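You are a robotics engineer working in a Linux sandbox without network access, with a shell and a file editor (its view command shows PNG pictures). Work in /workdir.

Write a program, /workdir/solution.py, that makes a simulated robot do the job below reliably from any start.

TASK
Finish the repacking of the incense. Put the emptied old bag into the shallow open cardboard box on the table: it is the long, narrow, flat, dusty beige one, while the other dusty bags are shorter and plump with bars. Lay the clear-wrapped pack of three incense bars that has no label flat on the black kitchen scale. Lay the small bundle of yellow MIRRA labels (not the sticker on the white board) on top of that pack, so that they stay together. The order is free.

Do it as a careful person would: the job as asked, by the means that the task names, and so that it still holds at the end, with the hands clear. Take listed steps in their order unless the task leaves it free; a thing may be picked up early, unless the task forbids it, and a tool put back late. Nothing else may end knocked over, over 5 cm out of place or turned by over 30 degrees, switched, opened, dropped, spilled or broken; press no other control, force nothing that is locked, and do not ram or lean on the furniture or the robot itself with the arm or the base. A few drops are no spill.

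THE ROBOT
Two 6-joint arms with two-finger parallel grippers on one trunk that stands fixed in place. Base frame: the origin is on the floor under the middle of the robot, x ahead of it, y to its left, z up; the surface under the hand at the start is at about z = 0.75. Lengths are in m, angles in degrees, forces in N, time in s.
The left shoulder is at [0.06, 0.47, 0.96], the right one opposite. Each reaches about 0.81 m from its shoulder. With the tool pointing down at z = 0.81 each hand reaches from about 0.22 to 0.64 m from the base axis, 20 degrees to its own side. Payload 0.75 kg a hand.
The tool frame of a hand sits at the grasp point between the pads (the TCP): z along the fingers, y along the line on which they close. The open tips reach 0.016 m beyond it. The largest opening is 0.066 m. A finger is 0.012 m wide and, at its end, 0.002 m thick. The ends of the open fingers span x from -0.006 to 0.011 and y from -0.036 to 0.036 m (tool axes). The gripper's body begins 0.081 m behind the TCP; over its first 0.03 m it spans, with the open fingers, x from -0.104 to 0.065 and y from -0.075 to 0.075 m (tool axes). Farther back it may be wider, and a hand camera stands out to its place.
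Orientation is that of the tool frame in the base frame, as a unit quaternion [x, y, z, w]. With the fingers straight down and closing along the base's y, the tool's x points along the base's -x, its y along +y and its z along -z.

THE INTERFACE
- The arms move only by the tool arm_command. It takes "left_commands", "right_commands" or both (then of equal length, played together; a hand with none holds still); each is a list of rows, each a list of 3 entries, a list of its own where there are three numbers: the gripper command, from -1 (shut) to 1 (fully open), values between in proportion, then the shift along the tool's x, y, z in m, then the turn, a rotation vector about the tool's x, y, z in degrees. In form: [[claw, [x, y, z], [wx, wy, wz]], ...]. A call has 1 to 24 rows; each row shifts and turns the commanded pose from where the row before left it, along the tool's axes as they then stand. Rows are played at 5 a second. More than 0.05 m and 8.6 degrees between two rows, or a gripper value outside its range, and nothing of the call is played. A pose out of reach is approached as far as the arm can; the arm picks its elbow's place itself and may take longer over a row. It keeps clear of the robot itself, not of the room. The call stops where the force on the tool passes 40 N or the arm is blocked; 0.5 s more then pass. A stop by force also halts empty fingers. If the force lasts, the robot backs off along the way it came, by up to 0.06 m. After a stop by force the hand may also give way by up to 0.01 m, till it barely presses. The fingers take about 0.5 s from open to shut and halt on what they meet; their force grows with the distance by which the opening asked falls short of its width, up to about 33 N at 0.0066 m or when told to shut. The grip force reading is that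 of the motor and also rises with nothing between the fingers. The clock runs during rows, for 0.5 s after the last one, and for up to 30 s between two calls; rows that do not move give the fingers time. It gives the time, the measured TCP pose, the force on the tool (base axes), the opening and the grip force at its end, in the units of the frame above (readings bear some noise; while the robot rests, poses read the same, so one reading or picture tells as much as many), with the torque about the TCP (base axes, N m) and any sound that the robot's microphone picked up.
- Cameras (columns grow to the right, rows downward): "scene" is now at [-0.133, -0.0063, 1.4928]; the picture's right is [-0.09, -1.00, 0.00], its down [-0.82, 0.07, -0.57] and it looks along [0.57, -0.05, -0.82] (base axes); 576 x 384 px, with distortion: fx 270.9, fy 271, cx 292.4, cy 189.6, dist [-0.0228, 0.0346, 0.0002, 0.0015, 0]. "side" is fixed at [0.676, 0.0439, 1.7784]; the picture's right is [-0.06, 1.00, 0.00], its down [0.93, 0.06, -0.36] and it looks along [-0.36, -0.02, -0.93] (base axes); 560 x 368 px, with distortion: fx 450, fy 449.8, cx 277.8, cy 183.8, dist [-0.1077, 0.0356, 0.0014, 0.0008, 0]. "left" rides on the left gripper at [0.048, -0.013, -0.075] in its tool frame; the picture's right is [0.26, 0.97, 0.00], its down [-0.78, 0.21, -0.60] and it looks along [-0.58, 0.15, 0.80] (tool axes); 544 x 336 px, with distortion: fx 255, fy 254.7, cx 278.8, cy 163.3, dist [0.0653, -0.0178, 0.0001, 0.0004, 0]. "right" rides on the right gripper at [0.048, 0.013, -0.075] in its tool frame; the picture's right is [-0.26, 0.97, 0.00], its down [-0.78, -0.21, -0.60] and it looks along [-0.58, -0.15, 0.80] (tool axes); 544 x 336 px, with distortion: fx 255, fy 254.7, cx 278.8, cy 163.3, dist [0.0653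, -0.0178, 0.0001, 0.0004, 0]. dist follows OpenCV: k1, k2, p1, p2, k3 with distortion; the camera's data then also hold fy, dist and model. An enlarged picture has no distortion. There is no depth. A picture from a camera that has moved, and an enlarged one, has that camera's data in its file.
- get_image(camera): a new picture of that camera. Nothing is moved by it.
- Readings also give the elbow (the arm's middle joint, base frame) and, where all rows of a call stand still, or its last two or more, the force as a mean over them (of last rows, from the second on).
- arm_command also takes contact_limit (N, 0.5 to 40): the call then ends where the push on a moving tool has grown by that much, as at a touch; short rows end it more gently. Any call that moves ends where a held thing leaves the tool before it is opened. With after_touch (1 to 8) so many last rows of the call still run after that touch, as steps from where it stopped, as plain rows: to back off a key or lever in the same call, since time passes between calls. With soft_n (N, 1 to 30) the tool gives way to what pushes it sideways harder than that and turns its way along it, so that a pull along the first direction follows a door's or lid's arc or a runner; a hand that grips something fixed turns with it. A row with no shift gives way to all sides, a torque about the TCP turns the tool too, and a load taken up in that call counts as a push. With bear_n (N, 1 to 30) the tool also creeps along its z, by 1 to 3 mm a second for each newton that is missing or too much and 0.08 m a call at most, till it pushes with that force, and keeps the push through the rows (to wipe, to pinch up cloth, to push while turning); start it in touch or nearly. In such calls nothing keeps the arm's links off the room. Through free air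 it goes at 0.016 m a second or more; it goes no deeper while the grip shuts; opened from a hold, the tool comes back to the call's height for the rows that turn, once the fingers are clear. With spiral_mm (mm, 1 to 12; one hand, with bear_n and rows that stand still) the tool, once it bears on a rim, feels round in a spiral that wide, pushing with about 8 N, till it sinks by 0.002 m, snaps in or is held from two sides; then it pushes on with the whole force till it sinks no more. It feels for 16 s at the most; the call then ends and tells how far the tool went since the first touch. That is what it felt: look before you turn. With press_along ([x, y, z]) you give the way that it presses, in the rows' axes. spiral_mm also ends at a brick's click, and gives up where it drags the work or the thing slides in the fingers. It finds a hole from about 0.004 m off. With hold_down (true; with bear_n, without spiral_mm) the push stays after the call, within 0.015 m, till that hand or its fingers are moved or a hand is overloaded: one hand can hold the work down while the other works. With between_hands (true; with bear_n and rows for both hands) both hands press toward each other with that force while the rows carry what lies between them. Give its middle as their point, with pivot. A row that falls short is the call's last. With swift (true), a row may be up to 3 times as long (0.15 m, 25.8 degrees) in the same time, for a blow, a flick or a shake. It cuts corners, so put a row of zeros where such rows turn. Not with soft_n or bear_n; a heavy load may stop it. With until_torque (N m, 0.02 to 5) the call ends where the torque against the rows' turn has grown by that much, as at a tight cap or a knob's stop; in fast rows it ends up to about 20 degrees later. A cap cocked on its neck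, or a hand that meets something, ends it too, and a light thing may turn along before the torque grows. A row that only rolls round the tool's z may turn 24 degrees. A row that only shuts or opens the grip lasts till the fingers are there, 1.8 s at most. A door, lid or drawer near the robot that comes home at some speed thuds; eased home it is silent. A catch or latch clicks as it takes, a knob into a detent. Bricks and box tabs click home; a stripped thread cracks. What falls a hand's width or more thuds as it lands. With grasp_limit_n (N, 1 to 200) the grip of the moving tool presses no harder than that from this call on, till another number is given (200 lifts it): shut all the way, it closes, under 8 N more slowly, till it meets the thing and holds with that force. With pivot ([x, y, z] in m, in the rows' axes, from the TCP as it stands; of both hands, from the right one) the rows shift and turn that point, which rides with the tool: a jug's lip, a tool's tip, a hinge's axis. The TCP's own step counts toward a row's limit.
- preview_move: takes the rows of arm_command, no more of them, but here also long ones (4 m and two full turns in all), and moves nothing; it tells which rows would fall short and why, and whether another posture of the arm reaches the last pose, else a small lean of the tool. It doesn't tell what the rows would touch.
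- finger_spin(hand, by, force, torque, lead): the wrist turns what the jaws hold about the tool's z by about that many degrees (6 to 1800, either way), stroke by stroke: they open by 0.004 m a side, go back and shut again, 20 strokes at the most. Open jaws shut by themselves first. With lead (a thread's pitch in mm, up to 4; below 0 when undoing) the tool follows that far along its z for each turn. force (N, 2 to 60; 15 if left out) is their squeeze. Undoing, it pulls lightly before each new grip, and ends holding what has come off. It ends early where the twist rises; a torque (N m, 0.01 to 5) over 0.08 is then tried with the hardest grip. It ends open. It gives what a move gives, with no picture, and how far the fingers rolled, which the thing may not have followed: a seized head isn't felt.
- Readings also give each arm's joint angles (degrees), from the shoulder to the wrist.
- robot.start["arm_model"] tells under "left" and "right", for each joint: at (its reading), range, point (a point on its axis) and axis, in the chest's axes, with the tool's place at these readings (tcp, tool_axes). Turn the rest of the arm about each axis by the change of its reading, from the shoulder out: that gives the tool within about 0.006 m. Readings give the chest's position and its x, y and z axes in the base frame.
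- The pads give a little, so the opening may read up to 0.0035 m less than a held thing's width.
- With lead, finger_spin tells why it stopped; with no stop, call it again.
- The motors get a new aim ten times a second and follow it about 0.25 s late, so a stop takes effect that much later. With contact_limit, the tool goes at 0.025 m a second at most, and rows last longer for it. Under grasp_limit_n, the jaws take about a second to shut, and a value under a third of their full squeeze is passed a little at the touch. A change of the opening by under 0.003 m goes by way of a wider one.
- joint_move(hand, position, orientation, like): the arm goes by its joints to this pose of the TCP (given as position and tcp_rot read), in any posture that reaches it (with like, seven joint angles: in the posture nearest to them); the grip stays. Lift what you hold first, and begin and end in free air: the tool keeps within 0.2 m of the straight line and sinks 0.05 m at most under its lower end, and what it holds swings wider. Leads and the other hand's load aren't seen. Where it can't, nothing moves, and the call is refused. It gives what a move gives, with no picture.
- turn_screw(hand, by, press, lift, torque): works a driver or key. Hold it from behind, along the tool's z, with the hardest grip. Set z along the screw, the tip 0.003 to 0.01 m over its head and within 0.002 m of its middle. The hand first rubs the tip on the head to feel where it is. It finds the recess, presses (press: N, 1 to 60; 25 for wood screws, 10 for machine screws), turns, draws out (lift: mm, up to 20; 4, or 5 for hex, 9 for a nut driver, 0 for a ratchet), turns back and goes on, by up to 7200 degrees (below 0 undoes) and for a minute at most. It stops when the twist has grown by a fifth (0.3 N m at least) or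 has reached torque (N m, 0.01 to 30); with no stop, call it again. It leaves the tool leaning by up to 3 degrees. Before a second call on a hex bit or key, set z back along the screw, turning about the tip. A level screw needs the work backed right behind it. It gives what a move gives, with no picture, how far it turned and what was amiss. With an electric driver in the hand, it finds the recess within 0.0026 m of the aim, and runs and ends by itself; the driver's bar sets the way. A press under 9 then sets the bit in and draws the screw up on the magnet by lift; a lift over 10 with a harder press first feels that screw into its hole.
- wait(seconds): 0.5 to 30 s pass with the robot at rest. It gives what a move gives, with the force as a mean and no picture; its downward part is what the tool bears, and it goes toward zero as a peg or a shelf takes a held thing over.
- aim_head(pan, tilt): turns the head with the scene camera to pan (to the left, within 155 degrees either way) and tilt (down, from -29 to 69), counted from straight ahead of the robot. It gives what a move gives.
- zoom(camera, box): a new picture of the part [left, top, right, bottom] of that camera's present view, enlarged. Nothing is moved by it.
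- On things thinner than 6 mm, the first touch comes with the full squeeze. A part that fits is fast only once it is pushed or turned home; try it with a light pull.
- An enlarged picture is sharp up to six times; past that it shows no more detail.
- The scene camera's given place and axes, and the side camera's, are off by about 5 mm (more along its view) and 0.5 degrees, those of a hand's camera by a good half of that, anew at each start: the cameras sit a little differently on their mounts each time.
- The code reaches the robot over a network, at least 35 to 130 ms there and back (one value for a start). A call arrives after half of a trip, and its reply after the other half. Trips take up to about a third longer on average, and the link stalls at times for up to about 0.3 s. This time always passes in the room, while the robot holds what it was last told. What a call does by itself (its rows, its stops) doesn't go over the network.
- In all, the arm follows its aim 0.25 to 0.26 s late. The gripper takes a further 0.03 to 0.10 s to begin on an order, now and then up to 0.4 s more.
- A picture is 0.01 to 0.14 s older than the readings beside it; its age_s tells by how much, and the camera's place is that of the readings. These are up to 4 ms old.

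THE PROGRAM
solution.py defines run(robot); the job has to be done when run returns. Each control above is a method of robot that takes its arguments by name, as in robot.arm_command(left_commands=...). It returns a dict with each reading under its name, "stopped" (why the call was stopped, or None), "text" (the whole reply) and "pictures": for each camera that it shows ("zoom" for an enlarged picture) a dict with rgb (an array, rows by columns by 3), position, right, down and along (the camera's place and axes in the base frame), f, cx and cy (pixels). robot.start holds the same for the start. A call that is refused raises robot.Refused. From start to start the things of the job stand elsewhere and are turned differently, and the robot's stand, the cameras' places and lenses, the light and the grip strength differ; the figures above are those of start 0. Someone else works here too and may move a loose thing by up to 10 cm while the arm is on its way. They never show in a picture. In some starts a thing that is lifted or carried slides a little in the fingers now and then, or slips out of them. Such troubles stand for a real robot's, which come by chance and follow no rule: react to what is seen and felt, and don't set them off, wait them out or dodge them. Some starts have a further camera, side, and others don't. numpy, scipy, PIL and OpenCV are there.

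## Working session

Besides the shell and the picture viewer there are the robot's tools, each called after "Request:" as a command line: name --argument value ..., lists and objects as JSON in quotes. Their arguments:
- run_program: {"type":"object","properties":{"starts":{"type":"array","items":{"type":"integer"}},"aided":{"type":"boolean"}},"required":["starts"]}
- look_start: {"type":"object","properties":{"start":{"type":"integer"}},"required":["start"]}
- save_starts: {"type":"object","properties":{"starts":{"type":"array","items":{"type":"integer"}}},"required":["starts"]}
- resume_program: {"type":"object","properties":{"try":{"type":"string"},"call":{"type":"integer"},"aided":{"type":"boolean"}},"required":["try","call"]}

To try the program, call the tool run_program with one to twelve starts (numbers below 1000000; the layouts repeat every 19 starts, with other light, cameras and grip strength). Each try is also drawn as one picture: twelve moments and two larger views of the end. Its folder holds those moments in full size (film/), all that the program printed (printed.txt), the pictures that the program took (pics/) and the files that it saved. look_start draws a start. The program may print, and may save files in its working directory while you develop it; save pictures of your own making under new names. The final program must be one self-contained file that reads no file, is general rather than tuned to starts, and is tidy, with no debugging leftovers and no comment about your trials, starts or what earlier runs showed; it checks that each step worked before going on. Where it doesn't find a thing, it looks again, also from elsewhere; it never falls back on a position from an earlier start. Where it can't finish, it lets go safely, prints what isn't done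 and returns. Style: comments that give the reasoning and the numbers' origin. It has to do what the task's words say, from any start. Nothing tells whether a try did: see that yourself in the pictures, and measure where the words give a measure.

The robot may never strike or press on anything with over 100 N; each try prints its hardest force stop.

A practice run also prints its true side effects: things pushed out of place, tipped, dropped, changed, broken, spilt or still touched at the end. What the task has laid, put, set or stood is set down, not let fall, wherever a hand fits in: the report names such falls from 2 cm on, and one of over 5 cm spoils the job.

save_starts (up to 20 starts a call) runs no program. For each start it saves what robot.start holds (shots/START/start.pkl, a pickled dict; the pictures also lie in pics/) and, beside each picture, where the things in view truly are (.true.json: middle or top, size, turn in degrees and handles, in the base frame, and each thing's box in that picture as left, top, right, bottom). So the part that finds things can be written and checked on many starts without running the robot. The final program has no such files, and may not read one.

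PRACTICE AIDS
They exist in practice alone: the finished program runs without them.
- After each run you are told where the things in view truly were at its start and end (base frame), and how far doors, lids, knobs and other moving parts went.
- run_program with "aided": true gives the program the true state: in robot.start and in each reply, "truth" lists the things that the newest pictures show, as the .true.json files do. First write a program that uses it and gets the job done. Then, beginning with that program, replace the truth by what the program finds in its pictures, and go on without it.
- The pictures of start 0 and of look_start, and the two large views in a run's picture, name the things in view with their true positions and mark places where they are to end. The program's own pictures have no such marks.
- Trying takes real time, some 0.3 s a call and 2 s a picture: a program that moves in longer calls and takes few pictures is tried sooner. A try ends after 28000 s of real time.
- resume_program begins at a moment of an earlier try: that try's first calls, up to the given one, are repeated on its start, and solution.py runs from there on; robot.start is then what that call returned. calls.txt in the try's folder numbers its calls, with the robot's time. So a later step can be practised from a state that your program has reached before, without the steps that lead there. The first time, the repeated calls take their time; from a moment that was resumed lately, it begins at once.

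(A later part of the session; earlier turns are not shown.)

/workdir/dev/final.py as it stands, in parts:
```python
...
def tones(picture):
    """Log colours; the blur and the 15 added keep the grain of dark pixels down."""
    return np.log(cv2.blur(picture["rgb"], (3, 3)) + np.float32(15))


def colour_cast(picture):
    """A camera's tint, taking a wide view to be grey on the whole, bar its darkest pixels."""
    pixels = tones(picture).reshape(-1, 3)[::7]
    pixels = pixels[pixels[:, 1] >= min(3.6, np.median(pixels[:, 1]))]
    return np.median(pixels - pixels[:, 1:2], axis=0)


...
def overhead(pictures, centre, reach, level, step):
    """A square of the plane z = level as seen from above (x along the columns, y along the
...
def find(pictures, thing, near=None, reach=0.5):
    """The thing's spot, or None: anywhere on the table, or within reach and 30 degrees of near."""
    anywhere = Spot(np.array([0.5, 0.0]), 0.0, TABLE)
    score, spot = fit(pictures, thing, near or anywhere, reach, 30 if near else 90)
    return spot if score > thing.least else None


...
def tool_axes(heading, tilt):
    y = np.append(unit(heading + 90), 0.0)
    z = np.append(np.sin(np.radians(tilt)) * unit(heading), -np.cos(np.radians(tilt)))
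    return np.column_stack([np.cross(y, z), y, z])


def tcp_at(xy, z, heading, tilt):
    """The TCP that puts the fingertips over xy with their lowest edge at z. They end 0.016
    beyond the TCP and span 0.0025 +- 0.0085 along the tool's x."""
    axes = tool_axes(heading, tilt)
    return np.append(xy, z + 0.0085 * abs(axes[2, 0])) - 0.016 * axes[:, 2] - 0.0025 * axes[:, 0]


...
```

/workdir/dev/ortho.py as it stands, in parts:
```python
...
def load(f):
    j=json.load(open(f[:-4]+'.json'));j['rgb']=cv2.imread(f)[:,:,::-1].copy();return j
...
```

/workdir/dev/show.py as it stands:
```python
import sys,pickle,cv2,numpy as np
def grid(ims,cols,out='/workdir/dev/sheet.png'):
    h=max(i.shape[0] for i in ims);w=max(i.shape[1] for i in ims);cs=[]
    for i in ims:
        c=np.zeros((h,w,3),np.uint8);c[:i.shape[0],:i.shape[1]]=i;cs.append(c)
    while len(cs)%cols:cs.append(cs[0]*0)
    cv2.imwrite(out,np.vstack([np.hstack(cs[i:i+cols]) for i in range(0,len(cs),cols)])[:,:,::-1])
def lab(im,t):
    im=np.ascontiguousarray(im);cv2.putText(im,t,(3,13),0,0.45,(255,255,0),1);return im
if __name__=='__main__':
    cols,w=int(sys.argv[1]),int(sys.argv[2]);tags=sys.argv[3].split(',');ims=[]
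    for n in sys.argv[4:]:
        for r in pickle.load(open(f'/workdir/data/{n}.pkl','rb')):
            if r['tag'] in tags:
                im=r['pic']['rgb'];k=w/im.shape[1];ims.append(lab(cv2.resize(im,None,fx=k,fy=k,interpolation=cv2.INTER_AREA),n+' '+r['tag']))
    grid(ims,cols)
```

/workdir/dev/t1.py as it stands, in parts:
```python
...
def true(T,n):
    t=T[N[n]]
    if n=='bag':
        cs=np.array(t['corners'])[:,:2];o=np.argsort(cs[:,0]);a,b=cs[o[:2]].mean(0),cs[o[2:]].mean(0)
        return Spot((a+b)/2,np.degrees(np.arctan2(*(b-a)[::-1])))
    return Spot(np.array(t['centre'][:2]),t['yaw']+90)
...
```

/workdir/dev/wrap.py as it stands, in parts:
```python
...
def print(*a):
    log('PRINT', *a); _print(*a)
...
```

View /workdir/start0/pics/000_scene.png

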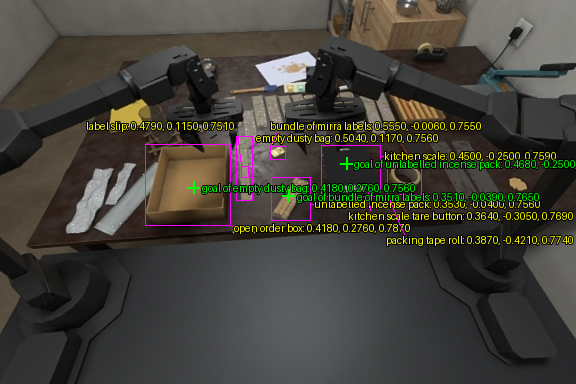

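```bash
cd /workdir; cat runs/044_start149/log.txt | cut -c1-200; echo; cat runs/044_start111/log.txt | cut -c1-220
```

```text
cwd /workdir/runs/044_start149
   see box n=3 [0.468 0.224] 2 0.750 0.60
   stretch 0.011
   see empty bag n=3 [0.5516 0.0637] 6 0.750 0.34
l t=8.0 p=[0.5206 0.0613 0.873 ] err=[-4.3  0.4  3.6] h=6 a=36 F=[-13.5, 14.4, 1.6] gap=0.0664 
   sight empty bag [0.5828 0.058 ] 7 0.750 0.28 0.30 0.25
l t=9.5 p=[0.5973 0.0587 0.8024] err=[-3.2 -1.5  3.4] h=7 a=47 F=[-17.3, 17.1, 5.6] gap=0.054 
   sight empty bag [0.563  0.0552] 6 0.750 0.26 0.32 0.21
l t=11.2 p=[0.5972 0.054  0.7849] err=[ 3.3 -5.4 24.9] h=7 a=47 F=[-15.6, 15.0, 18.4] gap=0.054 
l t=12.0 p=[0.5977 0.0505 0.7851] err=[ 3.8 -8.9 30.1] h=7 a=47 F=[-9.3, 4.9, 17.9] gap=0.054 
   borne at 16.1
l t=14.3 p=[0.594  0.0587 0.7847] err=[ 0.1 -0.7  1.6] h=7 a=47 F=[-14.8, 16.1, 6.9] gap=0.054 
l t=15.8 p=[0.5933 0.0583 0.7841] err=[-0.6 -1.1 -6.6] h=7 a=47 F=[-8.8, 10.8, 0.5] gap=0.0059 
l t=16.8 p=[0.5937 0.0585 0.7845] err=[-0.2 -0.9 -6.2] h=7 a=47 F=[1.7, -3.9, 0.4] gap=0.0001 
PRINT Trouble in putting the empty bag into the box: the fingers closed to 0.0001, which is not the thing's width
l t=18.7 p=[0.5927 0.0606 0.8104] err=[ -1.2   1.2 -25.3] h=7 a=47 F=[12.6, -12.4, -8.5] gap=0.0539 
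   see box n=3 [0.468 0.224] 2 0.750 0.59
   stretch 0.008
PRINT Not done: putting the empty bag into the box.

cwd /workdir/runs/044_start111
   see box n=3 [0.458  0.2161] 2 0.750 0.57
   stretch 0.024
   see empty bag n=3 [0.5403 0.0565] 6 0.750 0.34
l t=7.9 p=[0.513  0.0532 0.873 ] err=[-3.1 -0.8  3.6] h=6 a=35 F=[-13.6, 15.2, 1.0] gap=0.0658 
   sight empty bag [0.5743 0.0592] 6 0.750 0.29 0.31 0.27
l t=9.4 p=[0.5888 0.0599 0.8023] err=[-2.8 -1.1  3. ] h=6 a=41 F=[-17.0, 17.3, 5.0] gap=0.0539 
   sight empty bag [0.5743 0.0592] 7 0.750 0.30 0.34 0.25
l t=11.1 p=[0.5961 0.0583 0.7768] err=[ 1.8 -4.3 16.5] h=6 a=41 F=[-17.5, 16.4, 14.1] gap=0.0539 
l t=12.0 p=[0.5979 0.0563 0.7777] err=[ 3.6 -6.3 22.4] h=6 a=41 F=[-16.1, 15.1, 16.5] gap=0.0539 
   borne at 8.4
l t=14.2 p=[0.5935 0.0591 0.7817] err=[-0.8 -3.5  6. ] h=6 a=41 F=[-2.2, 0.5, 5.9] gap=0.0539 
l t=16.1 p=[0.5914 0.0612 0.7782] err=[-2.9 -1.4 -9.5] h=6 a=41 F=[-4.2, 5.3, -2.7] gap=0.0042 
l t=17.6 p=[0.591  0.0617 0.7769] err=[ -3.3  -0.9 -10.8] h=6 a=41 F=[5.2, -6.3, -0.3] gap=0.0017 
l t=19.9 p=[0.6067 0.068  0.8321] err=[ -5.1   0.8 -26.8] h=6 a=48 F=[12.7, -14.8, -7.2] gap=0.0017 
l t=21.6 p=[0.6272 0.088  0.8971] err=[ -3.7  -2.  -32.2] h=-9 a=41 F=[1.3, -1.3, -9.4] gap=0.0017 
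l t=23.0 p=[0.6258 0.0908 0.9004] err=[  0.7 -71.8 -29. ] h=-32 a=37 F=[-13.8, 11.5, -3.1] gap=0.0017 stopped in row 3 (left hand): the force on the tool passed its limit at 51 N (the readings are from after the 
l t=24.6 p=[0.6212 0.095  0.8845] err=[ -3.9 -67.6 -44.9] h=-32 a=37 F=[4.7, -4.4, 0.6] gap=0.0017 stopped in row 4 (left hand): the force on the tool passed its limit at 49 N (the readings are from after the 
l t=25.7 p=[0.6212 0.095  0.8845] err=[ -3.9 -67.6 -44.9] h=-32 a=37 F=[2.7, -2.4, 0.9] gap=0.0017 stopped in row 2 (left hand): the force on the tool passed its limit at 40 N (the readings are from after the 
l t=26.8 p=[0.6211 0.095  0.8845] err=[ -4.  -67.6 -44.9] h=-32 a=37 F=[3.2, -3.5, 0.8] gap=0.0017 stopped in row 3 (left hand): the force on the tool passed its limit at 40 N (the readings are from after the 
PRINT Trouble in putting the empty bag into the box: stopped in row 3 (left hand): the force on the tool passed its limit at 40 N (the readings are from after the stop); the commanded pose is now the measured one
l t=28.4 p=[0.6201 0.0944 0.8772] err=[-1.  -0.6  4.7] h=-13 a=37 F=[-1.6, 1.8, -2.0] gap=0.0017 stopped in row 2 (left hand): the force on the tool passed its limit at 40 N (the readings are from after the 
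l t=30.7 p=[0.6167 0.0983 0.9021] err=[ -3.4   3.9 -20.1] h=-13 a=37 F=[-0.2, 1.0, -8.6] gap=0.0537 
PRINT Trouble in drawing the arms back: stopped in row 2 (left hand): the force on the tool passed its limit at 40 N (the readings are from after the stop); the commanded pose is now the measured one
   see box n=3 [0.4599 0.218 ] 2 0.750 0.58
   stretch 0.02
PRINT Not done: putting the empty bag into the box.
```

```bash
cd /workdir; python - <<'E'
import json,glob
for f in sorted(glob.glob('shots/16/pics/*.true.json')+glob.glob('shots/16/*.true.json'))[:1]:
    for t in json.load(open(f)): print(t)
E
ls shots; ls shots/16 shots/16/pics; cat runs/044_start149/printed.txt | tail -30
```

```text
time_s
things
0
1
10
100
101
102
103
104
105
106
107
108
109
11
110
111
112
113
114
115
116
117
118
119
12
13
14
15
16
17
18
2
3
4
43
47
5
51
55
56
6
62
7
70
75
8
9
shots/16:
pics
start.pkl

shots/16/pics:
000_left.json
000_left.png
000_left.true.json
000_right.json
000_right.png
000_right.true.json
000_scene.json
000_scene.png
000_scene.true.json
000_side.json
000_side.png
000_side.true.json
Trouble in putting the empty bag into the box: the fingers closed to 0.0001, which is not the thing's width
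Not done: putting the empty bag into the box.
```

```bash
cd /workdir; python - <<'E'
import json,glob
for n in (16,0):
  print(n)
  for t in json.load(open(f'shots/{n}/pics/000_scene.true.json'))['things']: print(t)
E
python dev/ends.py 044 4 400
```

```text
16
{'name': 'empty dusty bag', 'centre': [0.554, 0.066, 0.756], 'corners': [[0.704, 0.057, 0.753], [0.7, 0.104, 0.753], [0.401, 0.073, 0.752], [0.406, 0.031, 0.752]], 'top_z': 0.765, 'box': [313, 156, 326, 207]}
{'name': 'order box', 'top': [0.468, 0.226, 0.756], 'size': [0.206, 0.246], 'yaw': -89.0}
{'name': 'unlabelled incense pack', 'centre': [0.437, -0.093, 0.756], 'size': [0.049, 0.166, 0.012], 'yaw': -106.0, 'tilt': 0, 'foot_top_z': [0.75, 0.762], 'box': [339, 189, 365, 224]}
{'name': 'kitchen scale pan', 'top': [0.518, -0.3, 0.768], 'size': [0.146, 0.14], 'yaw': -90.0}
{'name': 'bundle of mirra labels', 'centre': [0.63, -0.118, 0.755], 'size': [0.034, 0.048, 0.011], 'yaw': -166.0, 'tilt': 0, 'foot_top_z': [0.75, 0.761], 'box': [355, 170, 368, 177]}
{'name': 'kitchen scale tare button', 'centre': [0.414, -0.355, 0.769], 'handles': [[0.414, -0.355, 0.771]], 'moves': 'slides', 'axis': [0.0, 0.0, -1.0], 'now': -0.0, 'shut_open': [0.0, 0.002]}
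{'name': 'kitchen scale', 'centre': [0.5, -0.3, 0.759], 'size': [0.17, 0.22, 0.018], 'yaw': -90.0, 'tilt': 0, 'foot_top_z': [0.75, 0.768], 'box': [384, 180, 432, 229]}
{'name': 'tape strip', 'centre': [0.3, 0.086, 0.75], 'size': [0.016, 0.024, 0.0], 'yaw': -96.0, 'tilt': 0, 'foot_top_z': [0.75, 0.751]}
{'name': 'open order box', 'centre': [0.468, 0.226, 0.787], 'size': [0.22, 0.26, 0.07], 'yaw': -89.0, 'tilt': 1, 'foot_top_z': [0.75, 0.825], 'box': [242, 152, 309, 215]}
{'name': 'label slip', 'centre': [0.529, 0.065, 0.751], 'corners': [[0.554, 0.057, 0.751], [0.552, 0.077, 0.751], [0.505, 0.074, 0.751], [0.506, 0.053, 0.751]], 'top_z': 0.751, 'own_corners': [[0.505, 0.074, 0.751], [0.506, 0.053, 0.751], [0.554, 0.057, 0.751], [0.552, 0.077, 0.751]], 'lies_open': 1.0, 'box': [315, 179, 321, 187]}
{'name': 'packing tape roll', 'centre': [0.437, -0.471, 0.774], 'size': [0.095, 0.094, 0.048], 'yaw': -90.0, 'tilt': 0, 'foot_top_z': [0.75, 0.798], 'box': [439, 209, 475, 238]}
{'name': 'sealed bundle of cellophane bags', 'centre': [0.454, 0.421, 0.752], 'corners': [[0.597, 0.387, 0.753], [0.344, 0.518, 0.753], [0.312, 0.456, 0.753], [0.564, 0.324, 0.752]], 'top_z': 0.753, 'own_corners': [[0.344, 0.518, 0.753], [0.312, 0.456, 0.753], [0.564, 0.324, 0.752], [0.597, 0.387, 0.753]], 'lies_open': 1.0, 'box': [205, 161, 258, 204]}
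{'name': 'new cellophane bag', 'centre': [0.449, 0.427, 0.755], 'corners': [[0.578, 0.403, 0.755], [0.343, 0.513, 0.755], [0.315, 0.454, 0.755], [0.55, 0.344, 0.755]], 'top_z': 0.756, 'box': [209, 162, 254, 201]}
0
{'name': 'empty dusty bag', 'centre': [0.504, 0.117, 0.756], 'corners': [[0.654, 0.107, 0.753], [0.65, 0.154, 0.753], [0.351, 0.123, 0.752], [0.356, 0.081, 0.752]], 'top_z': 0.765, 'box': [236, 136, 252, 200]}
{'name': 'order box', 'top': [0.418, 0.276, 0.756], 'size': [0.206, 0.246], 'yaw': -89.0}
{'name': 'unlabelled incense pack', 'centre': [0.353, -0.04, 0.756], 'size': [0.049, 0.166, 0.012], 'yaw': 58.0, 'tilt': 0, 'foot_top_z': [0.75, 0.762], 'box': [271, 177, 310, 220]}
{'name': 'kitchen scale pan', 'top': [0.468, -0.25, 0.768], 'size': [0.146, 0.14], 'yaw': -90.0}
{'name': 'bundle of mirra labels', 'centre': [0.555, -0.006, 0.755], 'size': [0.034, 0.048, 0.011], 'yaw': 30.0, 'tilt': 0, 'foot_top_z': [0.75, 0.761], 'box': [270, 146, 285, 159]}
{'name': 'open order box', 'centre': [0.418, 0.276, 0.787], 'size': [0.22, 0.26, 0.07], 'yaw': -89.0, 'tilt': 1, 'foot_top_z': [0.75, 0.825], 'box': [145, 144, 230, 225]}
{'name': 'label slip', 'centre': [0.479, 0.115, 0.751], 'corners': [[0.504, 0.107, 0.751], [0.502, 0.128, 0.751], [0.455, 0.124, 0.751], [0.456, 0.103, 0.751]], 'top_z': 0.751, 'own_corners': [[0.455, 0.124, 0.751], [0.456, 0.103, 0.751], [0.504, 0.107, 0.751], [0.502, 0.128, 0.751]], 'lies_open': 1.0, 'box': [241, 166, 248, 177]}
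{'name': 'kitchen scale tare button', 'centre': [0.364, -0.305, 0.769], 'handles': [[0.364, -0.305, 0.771]], 'moves': 'slides', 'axis': [0.0, 0.0, -1.0], 'now': -0.0, 'shut_open': [0.0, 0.002], 'box': [368, 185, 373, 190]}
{'name': 'kitchen scale', 'centre': [0.45, -0.25, 0.759], 'size': [0.17, 0.22, 0.018], 'yaw': -90.0, 'tilt': 0, 'foot_top_z': [0.75, 0.768], 'box': [321, 145, 380, 196]}
{'name': 'packing tape roll', 'centre': [0.387, -0.421, 0.774], 'size': [0.095, 0.094, 0.048], 'yaw': -90.0, 'tilt': 0, 'foot_top_z': [0.75, 0.798], 'box': [387, 163, 421, 194]}
102 None t 31.2 pack -65,222,-12 lab 118,78,-1 | mid (168,106,30) top 58 (122,12,45) (131,5,4) (170,165,39) (213,150,41) pino None str 0.211
107 None t 32.0 pack -139,164,-12 lab -183,185,-1 | mid (161,105,36) top 70 (128,4,4) (130,4,47) (166,161,58) (208,139,38) pino (81,72,24) str 0.204
110 None t 34.7 pack -64,193,-12 lab 75,174,-1 | mid (196,135,48) top 81 (100,111,47) (121,84,32) (228,176,33) (247,127,59) pino (69,66,29) str 0.277
111 None t 30.7 pack -80,207,-12 lab 191,-28,-1 | mid (16,-21,49) top 87 (-107,11,40) (-94,-21,23) (136,-58,0) (149,-20,13) pino None str 0.02
123 None t 32.6 pack -93,204,-12 lab 19,246,-1 | mid (185,127,34) top 59 (105,108,44) (121,133,33) (222,88,26) (240,126,41) pino None str 0.226
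129 None t 34.0 pack -64,193,-12 lab 75,174,-1 | mid (190,133,30) top 63 (95,108,27) (98,102,28) (245,159,47) (249,121,49) pino (53,92,52) str 0.252
130 None t 39.3 pack -80,207,-12 lab 191,-28,-1 | mid (175,101,48) top 105 (98,139,46) (166,-7,71) (207,148,40) (211,97,33) pino None str 0.25
149 None t 18.7 pack -80,207,-12 lab 191,-28,-1 | mid (39,-57,6) top 15 (-110,-70,3) (-106,-23,3) (188,-90,2) (192,-48,2) pino None str 0.008
```

View /workdir/dev/sheet.png

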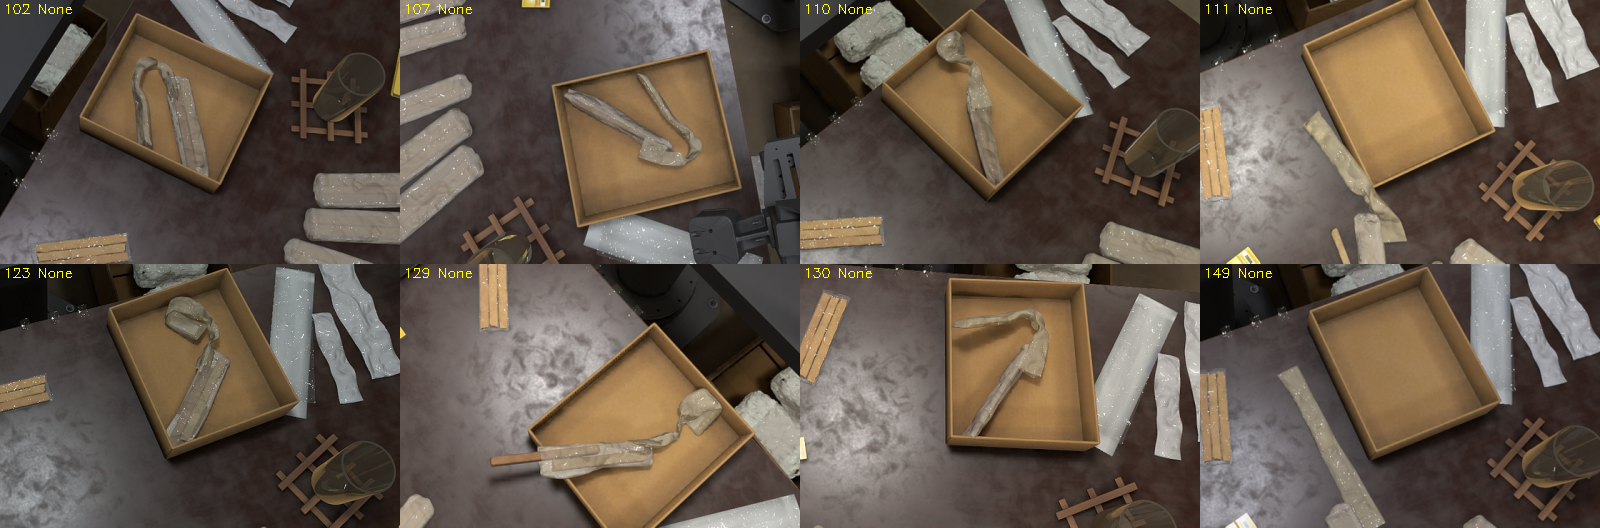

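```bash
cd /workdir; ls runs/044_start149/pics runs/044_start111/pics runs/044_start111/film; cat runs/044_start111/calls.txt | cut -c1-250 | head -40
```

```text
runs/044_start111/film:
00_0s.png
01_1s.png
02_8s.png
03_8s.png
04_14s.png
05_20s.png
06_26s.png
07_36s.png
08_45s.png
09_45s.png
10_45s.png
11_45s.png

runs/044_start111/pics:
000_left.json
000_left.png
000_right.json
000_right.png
000_scene.json
000_scene.png
000_side.json
000_side.png
002_scene.json
002_scene.png
004_zoom.json
004_zoom.png
005_zoom.json
005_zoom.png
006_zoom.json
006_zoom.png
009_left.json
009_left.png
011_left.json
011_left.png
031_zoom.json
031_zoom.png
032_zoom.json
032_zoom.png
033_zoom.json
033_zoom.png
036_scene.json
036_scene.png
037_zoom.json
037_zoom.png

runs/044_start149/pics:
000_left.json
000_left.png
000_right.json
000_right.png
000_scene.json
000_scene.png
000_side.json
000_side.png
002_scene.json
002_scene.png
004_zoom.json
004_zoom.png
005_zoom.json
005_zoom.png
006_zoom.json
006_zoom.png
009_left.json
009_left.png
011_left.json
011_left.png
021_zoom.json
021_zoom.png
022_zoom.json
022_zoom.png
023_zoom.json
023_zoom.png
025_scene.json
025_scene.png
026_zoom.json
026_zoom.png
1 1.1 s aim_head
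2 1.3 s get_image
3 3.6 s arm_command
4 3.7 s zoom
5 3.9 s zoom
6 4.0 s zoom
7 7.9 s arm_command
8 8.0 s get_image
9 9.4 s arm_command
10 9.6 s get_image
11 11.1 s arm_command
12 12.0 s arm_command
13 14.2 s arm_command
14 16.1 s arm_command
15 17.6 s arm_command
16 19.9 s arm_command
17 21.6 s arm_command
18 23.0 s arm_command
19 24.6 s arm_command
20 25.7 s arm_command
21 26.8 s arm_command
22 28.4 s arm_command
23 30.7 s arm_command
24 36.1 s arm_command
25 40.4 s arm_command
26 40.5 s zoom
27 40.7 s zoom
28 40.9 s zoom
29 45.1 s wait
30 45.2 s get_image
31 45.4 s zoom
```

```bash
cd /workdir; python - <<'E'
import sys; sys.path.insert(0,'dev')
from final import *
sh=np.array([0.06,0.47,0.96])
def lt(xy,z,h,lim):
    for t in range(70):
        w=tcp_at(xy,z,h,t)-0.2*tool_axes(h,t)[:,2]
        if np.linalg.norm(w-sh)<lim: return t
for lim in (0.584,0.595):
  for y in (0.06,0.11):
    print(lim,y)
    for x in (0.53,0.55,0.57,0.59,0.60,0.61,0.62):
        print(x,[lt(np.array([x,y]),0.78,h,lim) for h in (6,-4,-14,-24,-36)])
E
grep -H "borne" runs/04[14]_start*/log.txt; grep -H -B2 "borne" runs/04[14]_start*/log.txt | grep -o "start[0-9]*.*a=[0-9]*" | cut -c1-130 | awk 'NR%2==0'
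for f in dev/x[1-7].py dev/e[1-7].py; do echo "== $f"; head -c 700 $f; done
```

```text
0.584 0.06
0.53 [18, 15, 13, 13, 12]
0.55 [24, 20, 18, 17, 16]
0.57 [31, 25, 23, 21, 20]
0.59 [38, 31, 27, 26, 25]
0.6 [42, 34, 30, 28, 27]
0.61 [46, 37, 33, 30, 29]
0.62 [51, 40, 35, 33, 32]
0.584 0.11
0.53 [5, 4, 4, 4, 4]
0.55 [10, 9, 8, 8, 8]
0.57 [16, 14, 13, 12, 12]
0.59 [22, 19, 18, 17, 17]
0.6 [25, 22, 20, 19, 19]
0.61 [29, 25, 23, 21, 21]
0.62 [32, 27, 25, 24, 24]
0.595 0.06
0.53 [13, 11, 10, 9, 9]
0.55 [19, 16, 15, 14, 13]
0.57 [25, 21, 19, 18, 17]
0.59 [32, 27, 24, 22, 22]
0.6 [36, 30, 26, 25, 24]
0.61 [39, 32, 29, 27, 26]
0.62 [43, 35, 31, 29, 29]
0.595 0.11
0.53 [0, 1, 1, 1, 1]
0.55 [6, 6, 5, 5, 5]
0.57 [12, 11, 10, 9, 9]
0.59 [18, 16, 15, 14, 14]
0.6 [21, 18, 17, 16, 16]
0.61 [24, 21, 19, 18, 18]
0.62 [27, 24, 22, 21, 20]
runs/041_start107/log.txt:   borne at 0.3
runs/041_start110/log.txt:   borne at -3.0
runs/041_start111/log.txt:   borne at 3.0
runs/041_start120/log.txt:   borne at 0.7
runs/041_start123/log.txt:   borne at 0.7
runs/041_start129/log.txt:   borne at -2.3
runs/044_start102/log.txt:   borne at 1.0
runs/044_start107/log.txt:   borne at 0.3
runs/044_start110/log.txt:   borne at -2.1
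runs/044_start111/log.txt:   borne at 8.4
runs/044_start123/log.txt:   borne at 0.6
runs/044_start129/log.txt:   borne at -2.4
runs/044_start130/log.txt:   borne at 10.8
runs/044_start149/log.txt:   borne at 16.1
start107/log.txt-l t=10.7 p=[0.6008 0.2147 0.7682] err=[ 0.4 -4.  14.3] h=7 a=12
start110/log.txt-l t=12.6 p=[0.5889 0.124  0.7661] err=[ 0.4 -4.  16. ] h=8 a=25
start111/log.txt-l t=12.1 p=[0.5928 0.0584 0.7724] err=[ 0.7 -5.6 17. ] h=6 a=35
start120/log.txt-l t=11.4 p=[0.5406 0.0614 0.7691] err=[ 1.2 -4.6 14.7] h=8 a=16
start123/log.txt-l t=11.2 p=[0.5432 0.0742 0.7694] err=[-0.  -2.2 14.7] h=2 a=19
start129/log.txt-l t=12.1 p=[0.5954 0.12   0.7668] err=[ 4.3 -3.6 16.7] h=9 a=25
start102/log.txt-l t=10.5 p=[0.5529 0.0598 0.7702] err=[ 0.3 -3.1 15. ] h=8 a=26
start107/log.txt-l t=10.6 p=[0.6001 0.2144 0.7682] err=[-0.4 -4.  14.3] h=7 a=12
start110/log.txt-l t=12.6 p=[0.589  0.1236 0.7666] err=[ 0.2 -3.6 16.9] h=9 a=19
start111/log.txt-l t=12.0 p=[0.5979 0.0563 0.7777] err=[ 3.6 -6.3 22.4] h=6 a=41
start123/log.txt-l t=11.0 p=[0.5432 0.0749 0.769 ] err=[ 0.4 -0.6 14.6] h=2 a=16
start129/log.txt-l t=12.3 p=[0.5943 0.1204 0.7665] err=[ 2.4 -3.8 16.6] h=9 a=21
start130/log.txt-l t=10.8 p=[0.5951 0.0573 0.78  ] err=[ 3.2 -5.5 24.8] h=7 a=43
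start149/log.txt-l t=12.0 p=[0.5977 0.0505 0.7851] err=[ 3.8 -8.9 30.1] h=7 a=47
== dev/x1.py

def run(robot):
    job = Job(robot); L, R = job.left, job.right
    park(L, R); job.survey()
    bag = job.locate(BAG)
    T = truth(robot, job.eyes, [*bag.xy, 0.75])
    c = np.array(T['empty dusty bag']['centre'][:2]); hook = c + [0.094, -0.013]
    hover(L, hook - [0.03, 0], TABLE, 0, L.least_tilt(hook - [0.03, 0], 0.78, 0), 0.035)
    closeup(robot, 'left', [*hook, 0.756], 700)
    L.to(L.aim + 0.06 * UP)
    grip, err = job.pinch_bag(bag, 0.02)
    L.tips_to(grip, 0.80, L.heading, L.tilt); safe(L)
    L.tips_to(grip - [0.10, 0.01], 0.83, L.heading, L.tilt, step=0.03); safe(L)
    T = truth(robot, job.eyes, [*grip, 0.78])
    cs = np.array(T['dusty pino bag']['corners']); near = cs[np.== dev/x2.py

def run(robot):
    L, R = Hand(robot, 'left'), Hand(robot, 'right'); L.claw = R.claw = -1.0
    class E: head = robot.get_image(camera='scene')['pictures']['scene']
    def go(hand, d, step=0.01):
        n = int(np.ceil(np.linalg.norm(d) / step))
        for _ in range(n):
            hand.rows.append([-1.0, (hand.aim_axes.T @ np.array(d) / n).tolist(), [0, 0, 0]])
        hand.aim = hand.aim + d
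    def state(tag):
        r = robot.wait(seconds=0.5)
        log(tag, 'R', r['right_position'], r['right_contact_force'], r['right_finger_gap'], 'L', r['left_position'], r['left_contact_force'], r['left_finger_gap'])
    state('start')
    truth(robot, E, [0.45, 0.05, 0.76])
    go(R, [0.02, -== dev/x3.py

def run(robot):
    L = Hand(robot, 'left'); L.claw = -1
    log(robot.start['text'][:900].replace('\n', ' | '))
    log(robot.start['arm_model']['left'] if 'arm_model' in robot.start else '')
    L.tips_to(np.array([0.476, 0.237]), 0.815, -34, 18, step=0.028)
    log(robot.preview_move(left_commands=L.rows)['text'][:700])
    r = robot.arm_command(left_commands=L.rows); log(r['text'][:900].replace('\n', ' | '))
== dev/x4.py

def run(robot):
    L = Hand(robot, 'left'); L.set_gap(0.054)
    def go(tag, **k):
        r = robot.arm_command(left_commands=L.rows, **k); L.rows = []
        log(tag, r['time'], r['left_position'], (1000*(np.array(r['left_position'])-L.aim)).round(0), r['left_contact_force'], r['left_finger_gap'], r['left_grasp_force'], (r['stopped'] or '')[:80])
        _read(L, r)
        if r['stopped']: L.rebase()
    L.aim = L.aim - 0.0163 * UP
    L.to(L.aim + 0.018 * UP); go('ease')
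    for g in (0.005, 0.001):
        L.set_gap(g); L.stay(2); go('gap %.3f' % g)
    L.to(L.aim + 0.045 * UP, rows=2); go('up')
    for k in range(3):
        L.to(L.aim + 0.04 * UP, rows=2); go('up')
    head = robot== dev/x5.py

def settle(hand, z):
    """from above to the reading z"""
    hand.to(np.append(hand.aim[:2], z + 0.036), rows=2); hand.stay(1)
    hand.to(np.append(hand.aim[:2], z - 0.004), rows=4); play(hand)
    for _ in range(5):
        if hand.place[2] < z + 0.0007: break
        hand.to(hand.aim - max(hand.place[2] - z, 0.0012) * UP); play(hand)
    hand.to(np.append(hand.aim[:2], hand.place[2] + 0.003))

def run(robot):
    k = int(os.getcwd().split('start')[-1])
    job = Job(robot); L, R = job.left, job.right
    park(L, R); job.survey()
    bag = job.locate(BAG)
    aimed = bag.xy + 0.035 * unit(bag.angle)
    tilt = max(12, L.least_tilt(aimed, TABLE + 0.03, bag.angle))
    hover(L, aimed, TAB== dev/x6.py

def run(robot):
    L = Hand(robot, 'left'); L.claw = -1.0
    def go(tag, **k):
        r = robot.arm_command(left_commands=L.rows, **k); L.rows = []
        log(tag, r['time'], r['left_position'], (1000*(np.array(r['left_position'])-L.aim)).round(0), r['left_contact_force'], r['left_finger_gap'], r['left_grasp_force'], r['left_joint angles'], (r['stopped'] or '')[:60])
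        _read(L, r)
        if r['stopped']: L.rebase()
    def wait(tag):
        for _ in range(3):
            r = robot.wait(seconds=0.5); log(tag, r['time'], r['left_position'], r['left_contact_force'], r['left_finger_gap'], r['left_grasp_force'], r['right_contact_force'])
    wait('w')
    for sq in (10, 4, 2, 1):
   == dev/x7.py

def run(robot):
    L = Hand(robot, 'left'); L.claw = -1.0
    def go(tag, **k):
        while L.rows:
            rows, L.rows = L.rows[:12], L.rows[12:]
            r = robot.arm_command(left_commands=rows, **k)
            log(tag, r['time'], r['left_position'], r['left_contact_force'], r['left_finger_gap'], r['left_joint angles'], (r['stopped'] or '')[:30])
            _read(L, r)
            if r['stopped']: L.rebase(); L.rows = []; return False
        return True
    n = 0
    for p, h, a in (([0.601, 0.2106, 0.924], -27, 25), ([0.517, 0.238, 0.924], -31, 37)):
        while n < 6:
            L.to(np.array(p), h, a, step=0.002)
            if go('move'): break
            n += 1
== dev/e1.py
def run(robot):
    L=Arm(robot,'left');Rr=Arm(robot,'right')
    Rr.go([0.28,-0.4,1.1],rot(0))
    robot.aim_head(pan=10,tilt=50)
    sc=robot.get_image(camera='scene')['pictures']['scene'];sd=robot.start['pictures']['side']
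    b=T(robot.start,'empty dusty bag');c=np.array(b['centre']);box=np.array(T(robot.start,'order box')['top'])
    c[1]-=0.002
    hd=4
    L.grip=0.75
    L.go([c[0],c[1],0.88],rot(hd,5))
    L.go([c[0],c[1],0.80],step=0.02)
    L.go([c[0],c[1],0.775],step=0.005)
    for i in range(12):
        L.go(L.cp-[0,0,0.003],tag='step')
    robot.get_image(camera='left')
    L.go([c[0],c[1],0.82],step=0.01)
    L.go([c[0],c[1],0.785],step=0.01)
    L.go([c[0],c[1],0.735],step=0== dev/e2.py
def run(robot):
    L=Arm(robot,'left');Rr=Arm(robot,'right')
    Rr.go([0.28,-0.4,1.1],rot(0))
    robot.aim_head(pan=10,tilt=50)
    sc=robot.get_image(camera='scene')['pictures']['scene'];sd=robot.start['pictures']['side']
    b=T(robot.start,'empty dusty bag');c=np.array(b['centre']);box=np.array(T(robot.start,'order box')['top'])
    g=c+[-0.10,-0.008,0]
    hd=4
    L.grip=0.75
    L.go([g[0],g[1],0.88],rot(hd,0))
    L.go([g[0],g[1],0.785],step=0.02)
    touch(L)
    robot.get_image(camera='left')
    L.jaw(-1,3)
    r=zoom_at(robot,'scene',sc,c+[0.05,0,0],3.5);rep(r)
    L.go(L.cp+[0,0,0.022])
    for i in range(4):
        L.go(L.cp+[-0.025,0.0,0.0],step=0.008)
        r=zoom_at(rob== dev/e3.py
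def run(robot):
    L=Arm(robot,'left');Rr=Arm(robot,'right')
    both(robot,L,Rr,[0.30,0.45,1.08],rot(0),[0.30,-0.45,1.08],rot(0),9)
    sc,tr=survey(robot);sd=robot.start['pictures']['side']
    lab=T(tr,'bundle of mirra labels')['centre']
    V={0.474:1,0.502:2,0.52:3,0.513:4}[lab[0]]
    c=np.array(T(tr,'empty dusty bag')['centre']);c[2]=0.75
    hook=c+[0.116,0.009,0]
    def look(tag):
        print(tag)
        r=zoom_at(robot,'scene',sc,hook,5);rep(r,['empty dusty bag','dusty pino bag'])
        r=zoom_at(robot,'side',sd,hook,3.5);robot.get_image(camera='left')
    if V in(1,3):
        g=c+([0.065,0.003,0] if V==1 else [0.125,0.022,0]);hd=-10 if V==1 else -20
        a=need_tilt('le== dev/e4.py
def run(robot):
    L=Arm(robot,'left');Rr=Arm(robot,'right')
    both(robot,L,Rr,[0.30,0.45,1.08],rot(0),[0.30,-0.45,1.08],rot(0),9)
    sc,tr=survey(robot);sd=robot.start['pictures']['side']
    lab=T(tr,'bundle of mirra labels')['centre']
    V={(0.626,-0.117):'side',(0.561,-0.073):'fwd',(0.545,-0.071):'jerk',(0.46,0.035):'pinch2',(0.622,-0.085):'pinch2',(0.544,-0.059):'drag2',(0.457,-0.076):'push2',
       (0.617,0.122):'spread',(0.59,-0.117):'jerkup',(0.584,-0.116):'spread',(0.638,-0.105):'drag2',(0.63,-0.118):'jerkside'}[tuple(lab[:2])]
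    print(V)
    c=np.array(T(tr,'empty dusty bag')['centre']);c[2]=0.75
    hook=c+[0.116,0.009,0]
    def look(tag,h='left'):
        print(tag)
    == dev/e5.py
def rad(h,p):
    d=np.array(p)-SH[h];return np.degrees(np.arctan2(d[1],d[0]))
def pinch(A,p,g=-1,**kw):
    rows=A.rows(p+[0,0,0.012],A.cR,step=0.05)+A.rows(p-[0,0,0.013],A.cR,n=2)+A.rows(A.cp,A.cR,n=1)+A.rows(p+[0,0,0.004],A.cR,n=1)
    A.send(rows,'land');print('   nominal z',p[2].round(4),'got',A.p[2])
    A.jaw(g,1,**kw)
def run(robot):
    L=Arm(robot,'left');Rr=Arm(robot,'right')
    sc=robot.start['pictures']['scene'];sd=robot.start['pictures']['side'];tr=robot.start
    lab=T(tr,'bundle of mirra labels')['centre']
    V={(0.626,-0.117):'Ax',(0.561,-0.073):'Aup',(0.545,-0.071):'P1',(0.622,-0.085):'P2',(0.544,-0.059):'P3',(0.457,-0.076):'S8',
       (0.59,-0.117):'S4',(0.626,-0.227):'== dev/e6.py
def run(robot):
    L=Arm(robot,'left');Rr=Arm(robot,'right')
    sc=robot.start['pictures']['scene'];sd=robot.start['pictures']['side'];tr=robot.start
    key=round(robot.start['left_position'][1],4)
    VS={0.068:(0.014,'y'),0.061:(0.014,'up'),0.0572:(0.03,'twist'),0.1078:(0.05,'y'),0.0641:(0.05,'twist'),0.0776:(0.05,'up'),0.1126:(0.08,'twist'),0.0894:(0.014,'jerk')}
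    s,V=VS[min(VS,key=lambda k:abs(k-key))];print(s,V)
    c=np.array(T(tr,'empty dusty bag')['centre']);c[2]=0.75
    def pino(P):
        for cam,pic,k in(('side',sd,4),('scene',sc,6),('side',sd,2.5),('scene',sc,3)):
            r=zoom_at(robot,cam,pic,P,k);t=T(r,'dusty pino bag')
            if t:break
        rep(r,['empty== dev/e7.py
def ht(R):
    y=R[:,1];h=np.degrees(np.arctan2(-y[0],y[1]));d=np.array([np.cos(np.radians(h)),np.sin(np.radians(h)),0])
    return h,np.degrees(np.arctan2(R[:,2]@d,-R[2,2]))
def glide(A,p,h,a):
    h0,a0=ht(A.cR);p0=A.cp.copy();p=np.array(p,float)
    n=int(max(1,np.ceil(np.linalg.norm(p-p0)/0.045),np.ceil(np.hypot(h-h0,a-a0)/7.5)));rows=[]
    for i in range(1,n+1):rows+=A.rows(p0+(p-p0)*i/n,rot(h0+(h-h0)*i/n,a0+(a-a0)*i/n),turn=8.5,step=0.049)
    r=A.send(rows,'glide')
    if r['stopped']:print(r['text']);raise SystemExit
def run(robot):
    L=Arm(robot,'left');Rr=Arm(robot,'right')
    sc=robot.get_image(camera='scene')['pictures']['scene']
    def look(tag,P):
        print(tag)
      
```

```bash
cd /workdir; grep -H "Trouble" runs/0[2-4]*/printed.txt | sed 's/stopped in row [0-9]* (left hand)://; s/(the readings.*//' | cut -c1-190 | awk -F: '!s[$0]++' | tail -70
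```

```text
runs/020_start110/printed.txt:Trouble in laying the labels on the pack: the labels is not where it was
runs/021_start107/printed.txt:Trouble in laying the pack on the scale: the fingers closed to 0.0000, which is not the thing's width
runs/021_start107/printed.txt:Trouble in laying the pack on the scale: no pack to be seen from the hand
runs/022_start102/printed.txt:Trouble in putting the empty bag into the box:  the force on the tool passed its limit at 40 N 
runs/022_start102/printed.txt:Trouble in drawing the arms back:  the force on the tool passed its limit at 40 N 
runs/022_start103/printed.txt:Trouble in putting the empty bag into the box:  the force on the tool passed its limit at 51 N 
runs/022_start103/printed.txt:Trouble in drawing the arms back:  the force on the tool passed its limit at 40 N 
runs/022_start109/printed.txt:Trouble in putting the empty bag into the box:  the force on the tool passed its limit at 40 N 
runs/025_start123/printed.txt:Trouble in putting the empty bag into the box:  the force on the tool passed its limit at 40 N 
runs/025_start123/printed.txt:Trouble in drawing the arms back:  the force on the tool passed its limit at 40 N 
runs/027_start123/printed.txt:Trouble in putting the empty bag into the box:  the force on the tool passed its limit at 40 N 
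runs/027_start123/printed.txt:Trouble in putting the empty bag into the box: no empty bag to be seen from the hand
runs/027_start125/printed.txt:Trouble in putting the empty bag into the box:  the force on the tool passed its limit at 40 N 
runs/027_start128/printed.txt:Trouble in putting the empty bag into the box:  the force on the tool passed its limit at 40 N 
runs/029_start120/printed.txt:Trouble in putting the empty bag into the box: the fingers closed to 0.0002, which is not the thing's width
runs/029_start130/printed.txt:Trouble in putting the empty bag into the box:  the force on the tool passed its limit at 60 N 
runs/029_start130/printed.txt:Trouble in putting the empty bag into the box: the fingers closed to 0.0095, which is not the thing's width
runs/029_start130/printed.txt:Trouble in drawing the arms back:  the force on the tool passed its limit at 40 N 
runs/033_start110/printed.txt:Trouble in putting the empty bag into the box:  the force on the tool passed its limit at 124 N 
runs/033_start110/printed.txt:Trouble in drawing the arms back:  the force on the tool passed its limit at 40 N 
runs/038_start110/printed.txt:Trouble in putting the empty bag into the box:  the force on the tool passed its limit at 40 N 
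runs/038_start110/printed.txt:Trouble in drawing the arms back:  the force on the tool passed its limit at 40 N 
runs/038_start111/printed.txt:Trouble in putting the empty bag into the box:  the force on the tool passed its limit at 46 N 
runs/038_start111/printed.txt:Trouble in drawing the arms back:  the force on the tool passed its limit at 40 N 
runs/039_start110/printed.txt:Trouble in putting the empty bag into the box:  the force on the tool passed its limit at 40 N 
runs/039_start110/printed.txt:Trouble in drawing the arms back:  the force on the tool passed its limit at 40 N 
runs/039_start110/printed.txt:Trouble in putting the empty bag into the box:  the held thing left the tool; the commanded pose is now the measured one
runs/039_start111/printed.txt:Trouble in putting the empty bag into the box:  the force on the tool passed its limit at 40 N 
runs/039_start111/printed.txt:Trouble in putting the empty bag into the box: the fingers closed to 0.0000, which is not the thing's width
runs/041_start110/printed.txt:Trouble in putting the empty bag into the box:  the force on the tool passed its limit at 40 N 
runs/041_start110/printed.txt:Trouble in drawing the arms back:  the force on the tool passed its limit at 40 N 
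runs/041_start130/printed.txt:Trouble in putting the empty bag into the box: a pose was out of reach
runs/041_start130/printed.txt:Trouble in drawing the arms back: a pose was out of reach
runs/041_start149/printed.txt:Trouble in putting the empty bag into the box: a pose was out of reach
runs/044_start111/printed.txt:Trouble in putting the empty bag into the box:  the force on the tool passed its limit at 40 N 
runs/044_start111/printed.txt:Trouble in drawing the arms back:  the force on the tool passed its limit at 40 N 
runs/044_start149/printed.txt:Trouble in putting the empty bag into the box: the fingers closed to 0.0001, which is not the thing's width
```

```bash
cd /workdir; cp dev/final.py dev/final_v4.py; cat dev/show.py; cat runs/044_start102/pics/004_zoom.json; ls runs/*/end.pkl | wc -l; cat > dev/t11.py <<'E'
"""offline: hole check on end surveys"""
import sys,glob,pickle,json,os,cv2,numpy as np
sys.path.insert(0,'/workdir/dev')
import final as F
from show import grid,lab
def load(f):
    j=json.load(open(f[:-4]+'.json')); j['rgb']=cv2.imread(f)[:,:,::-1].copy(); return j
def end_survey(d):
    fs=sorted(glob.glob(d+'/pics/*_zoom.png')); ns=[int(os.path.basename(f)[:3]) for f in fs]
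    for i in range(len(fs)-3,-1,-1):
        if ns[i+2]-ns[i]==2: break
    cast=F.colour_cast(load(d+'/pics/000_scene.png'))
    ps=[load(f) for f in fs[i:i+3]]
    return [dict(p,tones=F.tones(p)-cast) for p in ps]
if __name__=='__main__':
    out={}
    for d in sorted(glob.glob('/workdir/runs/0[34]*_start*')):
        if not os.path.exists(d+'/end.pkl') or d.split('/')[-1][:3] in('040','042','043'): continue
        try: ps=end_survey(d)
        except Exception as e: print(d,e); continue
        box=F.find(ps,F.BOX)
        if box is None: print(d,'no box'); continue
        out[d.split('/')[-1]]=(F.overhead(ps,box.xy,0.2,0.82,0.001)[0].astype(np.float16),tuple(box))
    pickle.dump(out,open('/workdir/data/ends.pkl','wb')); print(len(out))
E
time python dev/t11.py
```

```text
import sys,pickle,cv2,numpy as np
def grid(ims,cols,out='/workdir/dev/sheet.png'):
    h=max(i.shape[0] for i in ims);w=max(i.shape[1] for i in ims);cs=[]
    for i in ims:
        c=np.zeros((h,w,3),np.uint8);c[:i.shape[0],:i.shape[1]]=i;cs.append(c)
    while len(cs)%cols:cs.append(cs[0]*0)
    cv2.imwrite(out,np.vstack([np.hstack(cs[i:i+cols]) for i in range(0,len(cs),cols)])[:,:,::-1])
def lab(im,t):
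    im=np.ascontiguousarray(im);cv2.putText(im,t,(3,13),0,0.45,(255,255,0),1);return im
if __name__=='__main__':
    cols,w=int(sys.argv[1]),int(sys.argv[2]);tags=sys.argv[3].split(',');ims=[]
    for n in sys.argv[4:]:
        for r in pickle.load(open(f'/workdir/data/{n}.pkl','rb')):
            if r['tag'] in tags:
                im=r['pic']['rgb'];k=w/im.shape[1];ims.append(lab(cv2.resize(im,None,fx=k,fy=k,interpolation=cv2.INTER_AREA),n+' '+r['tag']))
    grid(ims,cols)
{"position": [-0.1277, 0.0001, 1.4993], "right": [0.0008, -1.0, 0.0], "down": [-0.7663, -0.0007, -0.6425], "along": [0.6425, 0.0005, -0.7663], "f": 791.9, "cx": 577.3, "cy": 181.5, "age_s": 0.09}79
38
real	0m16.166s
user	0m13.549s
sys	0m3.854s
```

```bash
cd /workdir; cat > dev/t12.py <<'E'
import sys,pickle,cv2,numpy as np
sys.path.insert(0,'/workdir/dev')
import final as F
from show import grid,lab
D=pickle.load(open('/workdir/data/ends.pkl','rb'));ims=[]
for k,(col,box) in list(D.items())[int(sys.argv[1]):int(sys.argv[2])]:
    col=col.astype(np.float32)
    r,g,b=cv2.resize(col.transpose(1,2,0),(200,200),interpolation=cv2.INTER_AREA).transpose(2,0,1)
    step=0.002
    hue=g-b
    med=np.median(hue[50:150,55:145])
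    card=np.uint8(hue>0.7*med)
    card=cv2.morphologyEx(card,cv2.MORPH_OPEN,np.ones((2,2),np.uint8))
    cs,h=cv2.findContours(card,cv2.RETR_CCOMP,cv2.CHAIN_APPROX_SIMPLE)
    holes=[c for c,hh in zip(cs,h[0]) if hh[3]>=0]
    area=sum(cv2.contourArea(c) for c in holes)*step**2
    im=np.clip(np.exp(cv2.resize(col.transpose(1,2,0),(200,200),interpolation=cv2.INTER_AREA))*1.3-15,0,255).astype(np.uint8)
    m=np.dstack([card*200]*3).astype(np.uint8);cv2.drawContours(m,holes,-1,(255,0,0),-1)
    ims.append(lab(np.hstack([im,m]),f"{k[:3]}_{k[9:]} {med:.2f} {area*1e4:.0f}"))
grid(ims,4)
E
python dev/t12.py 0 20; cp dev/sheet.png dev/s1.png; python dev/t12.py 20 40
```

```text
(no output)
```

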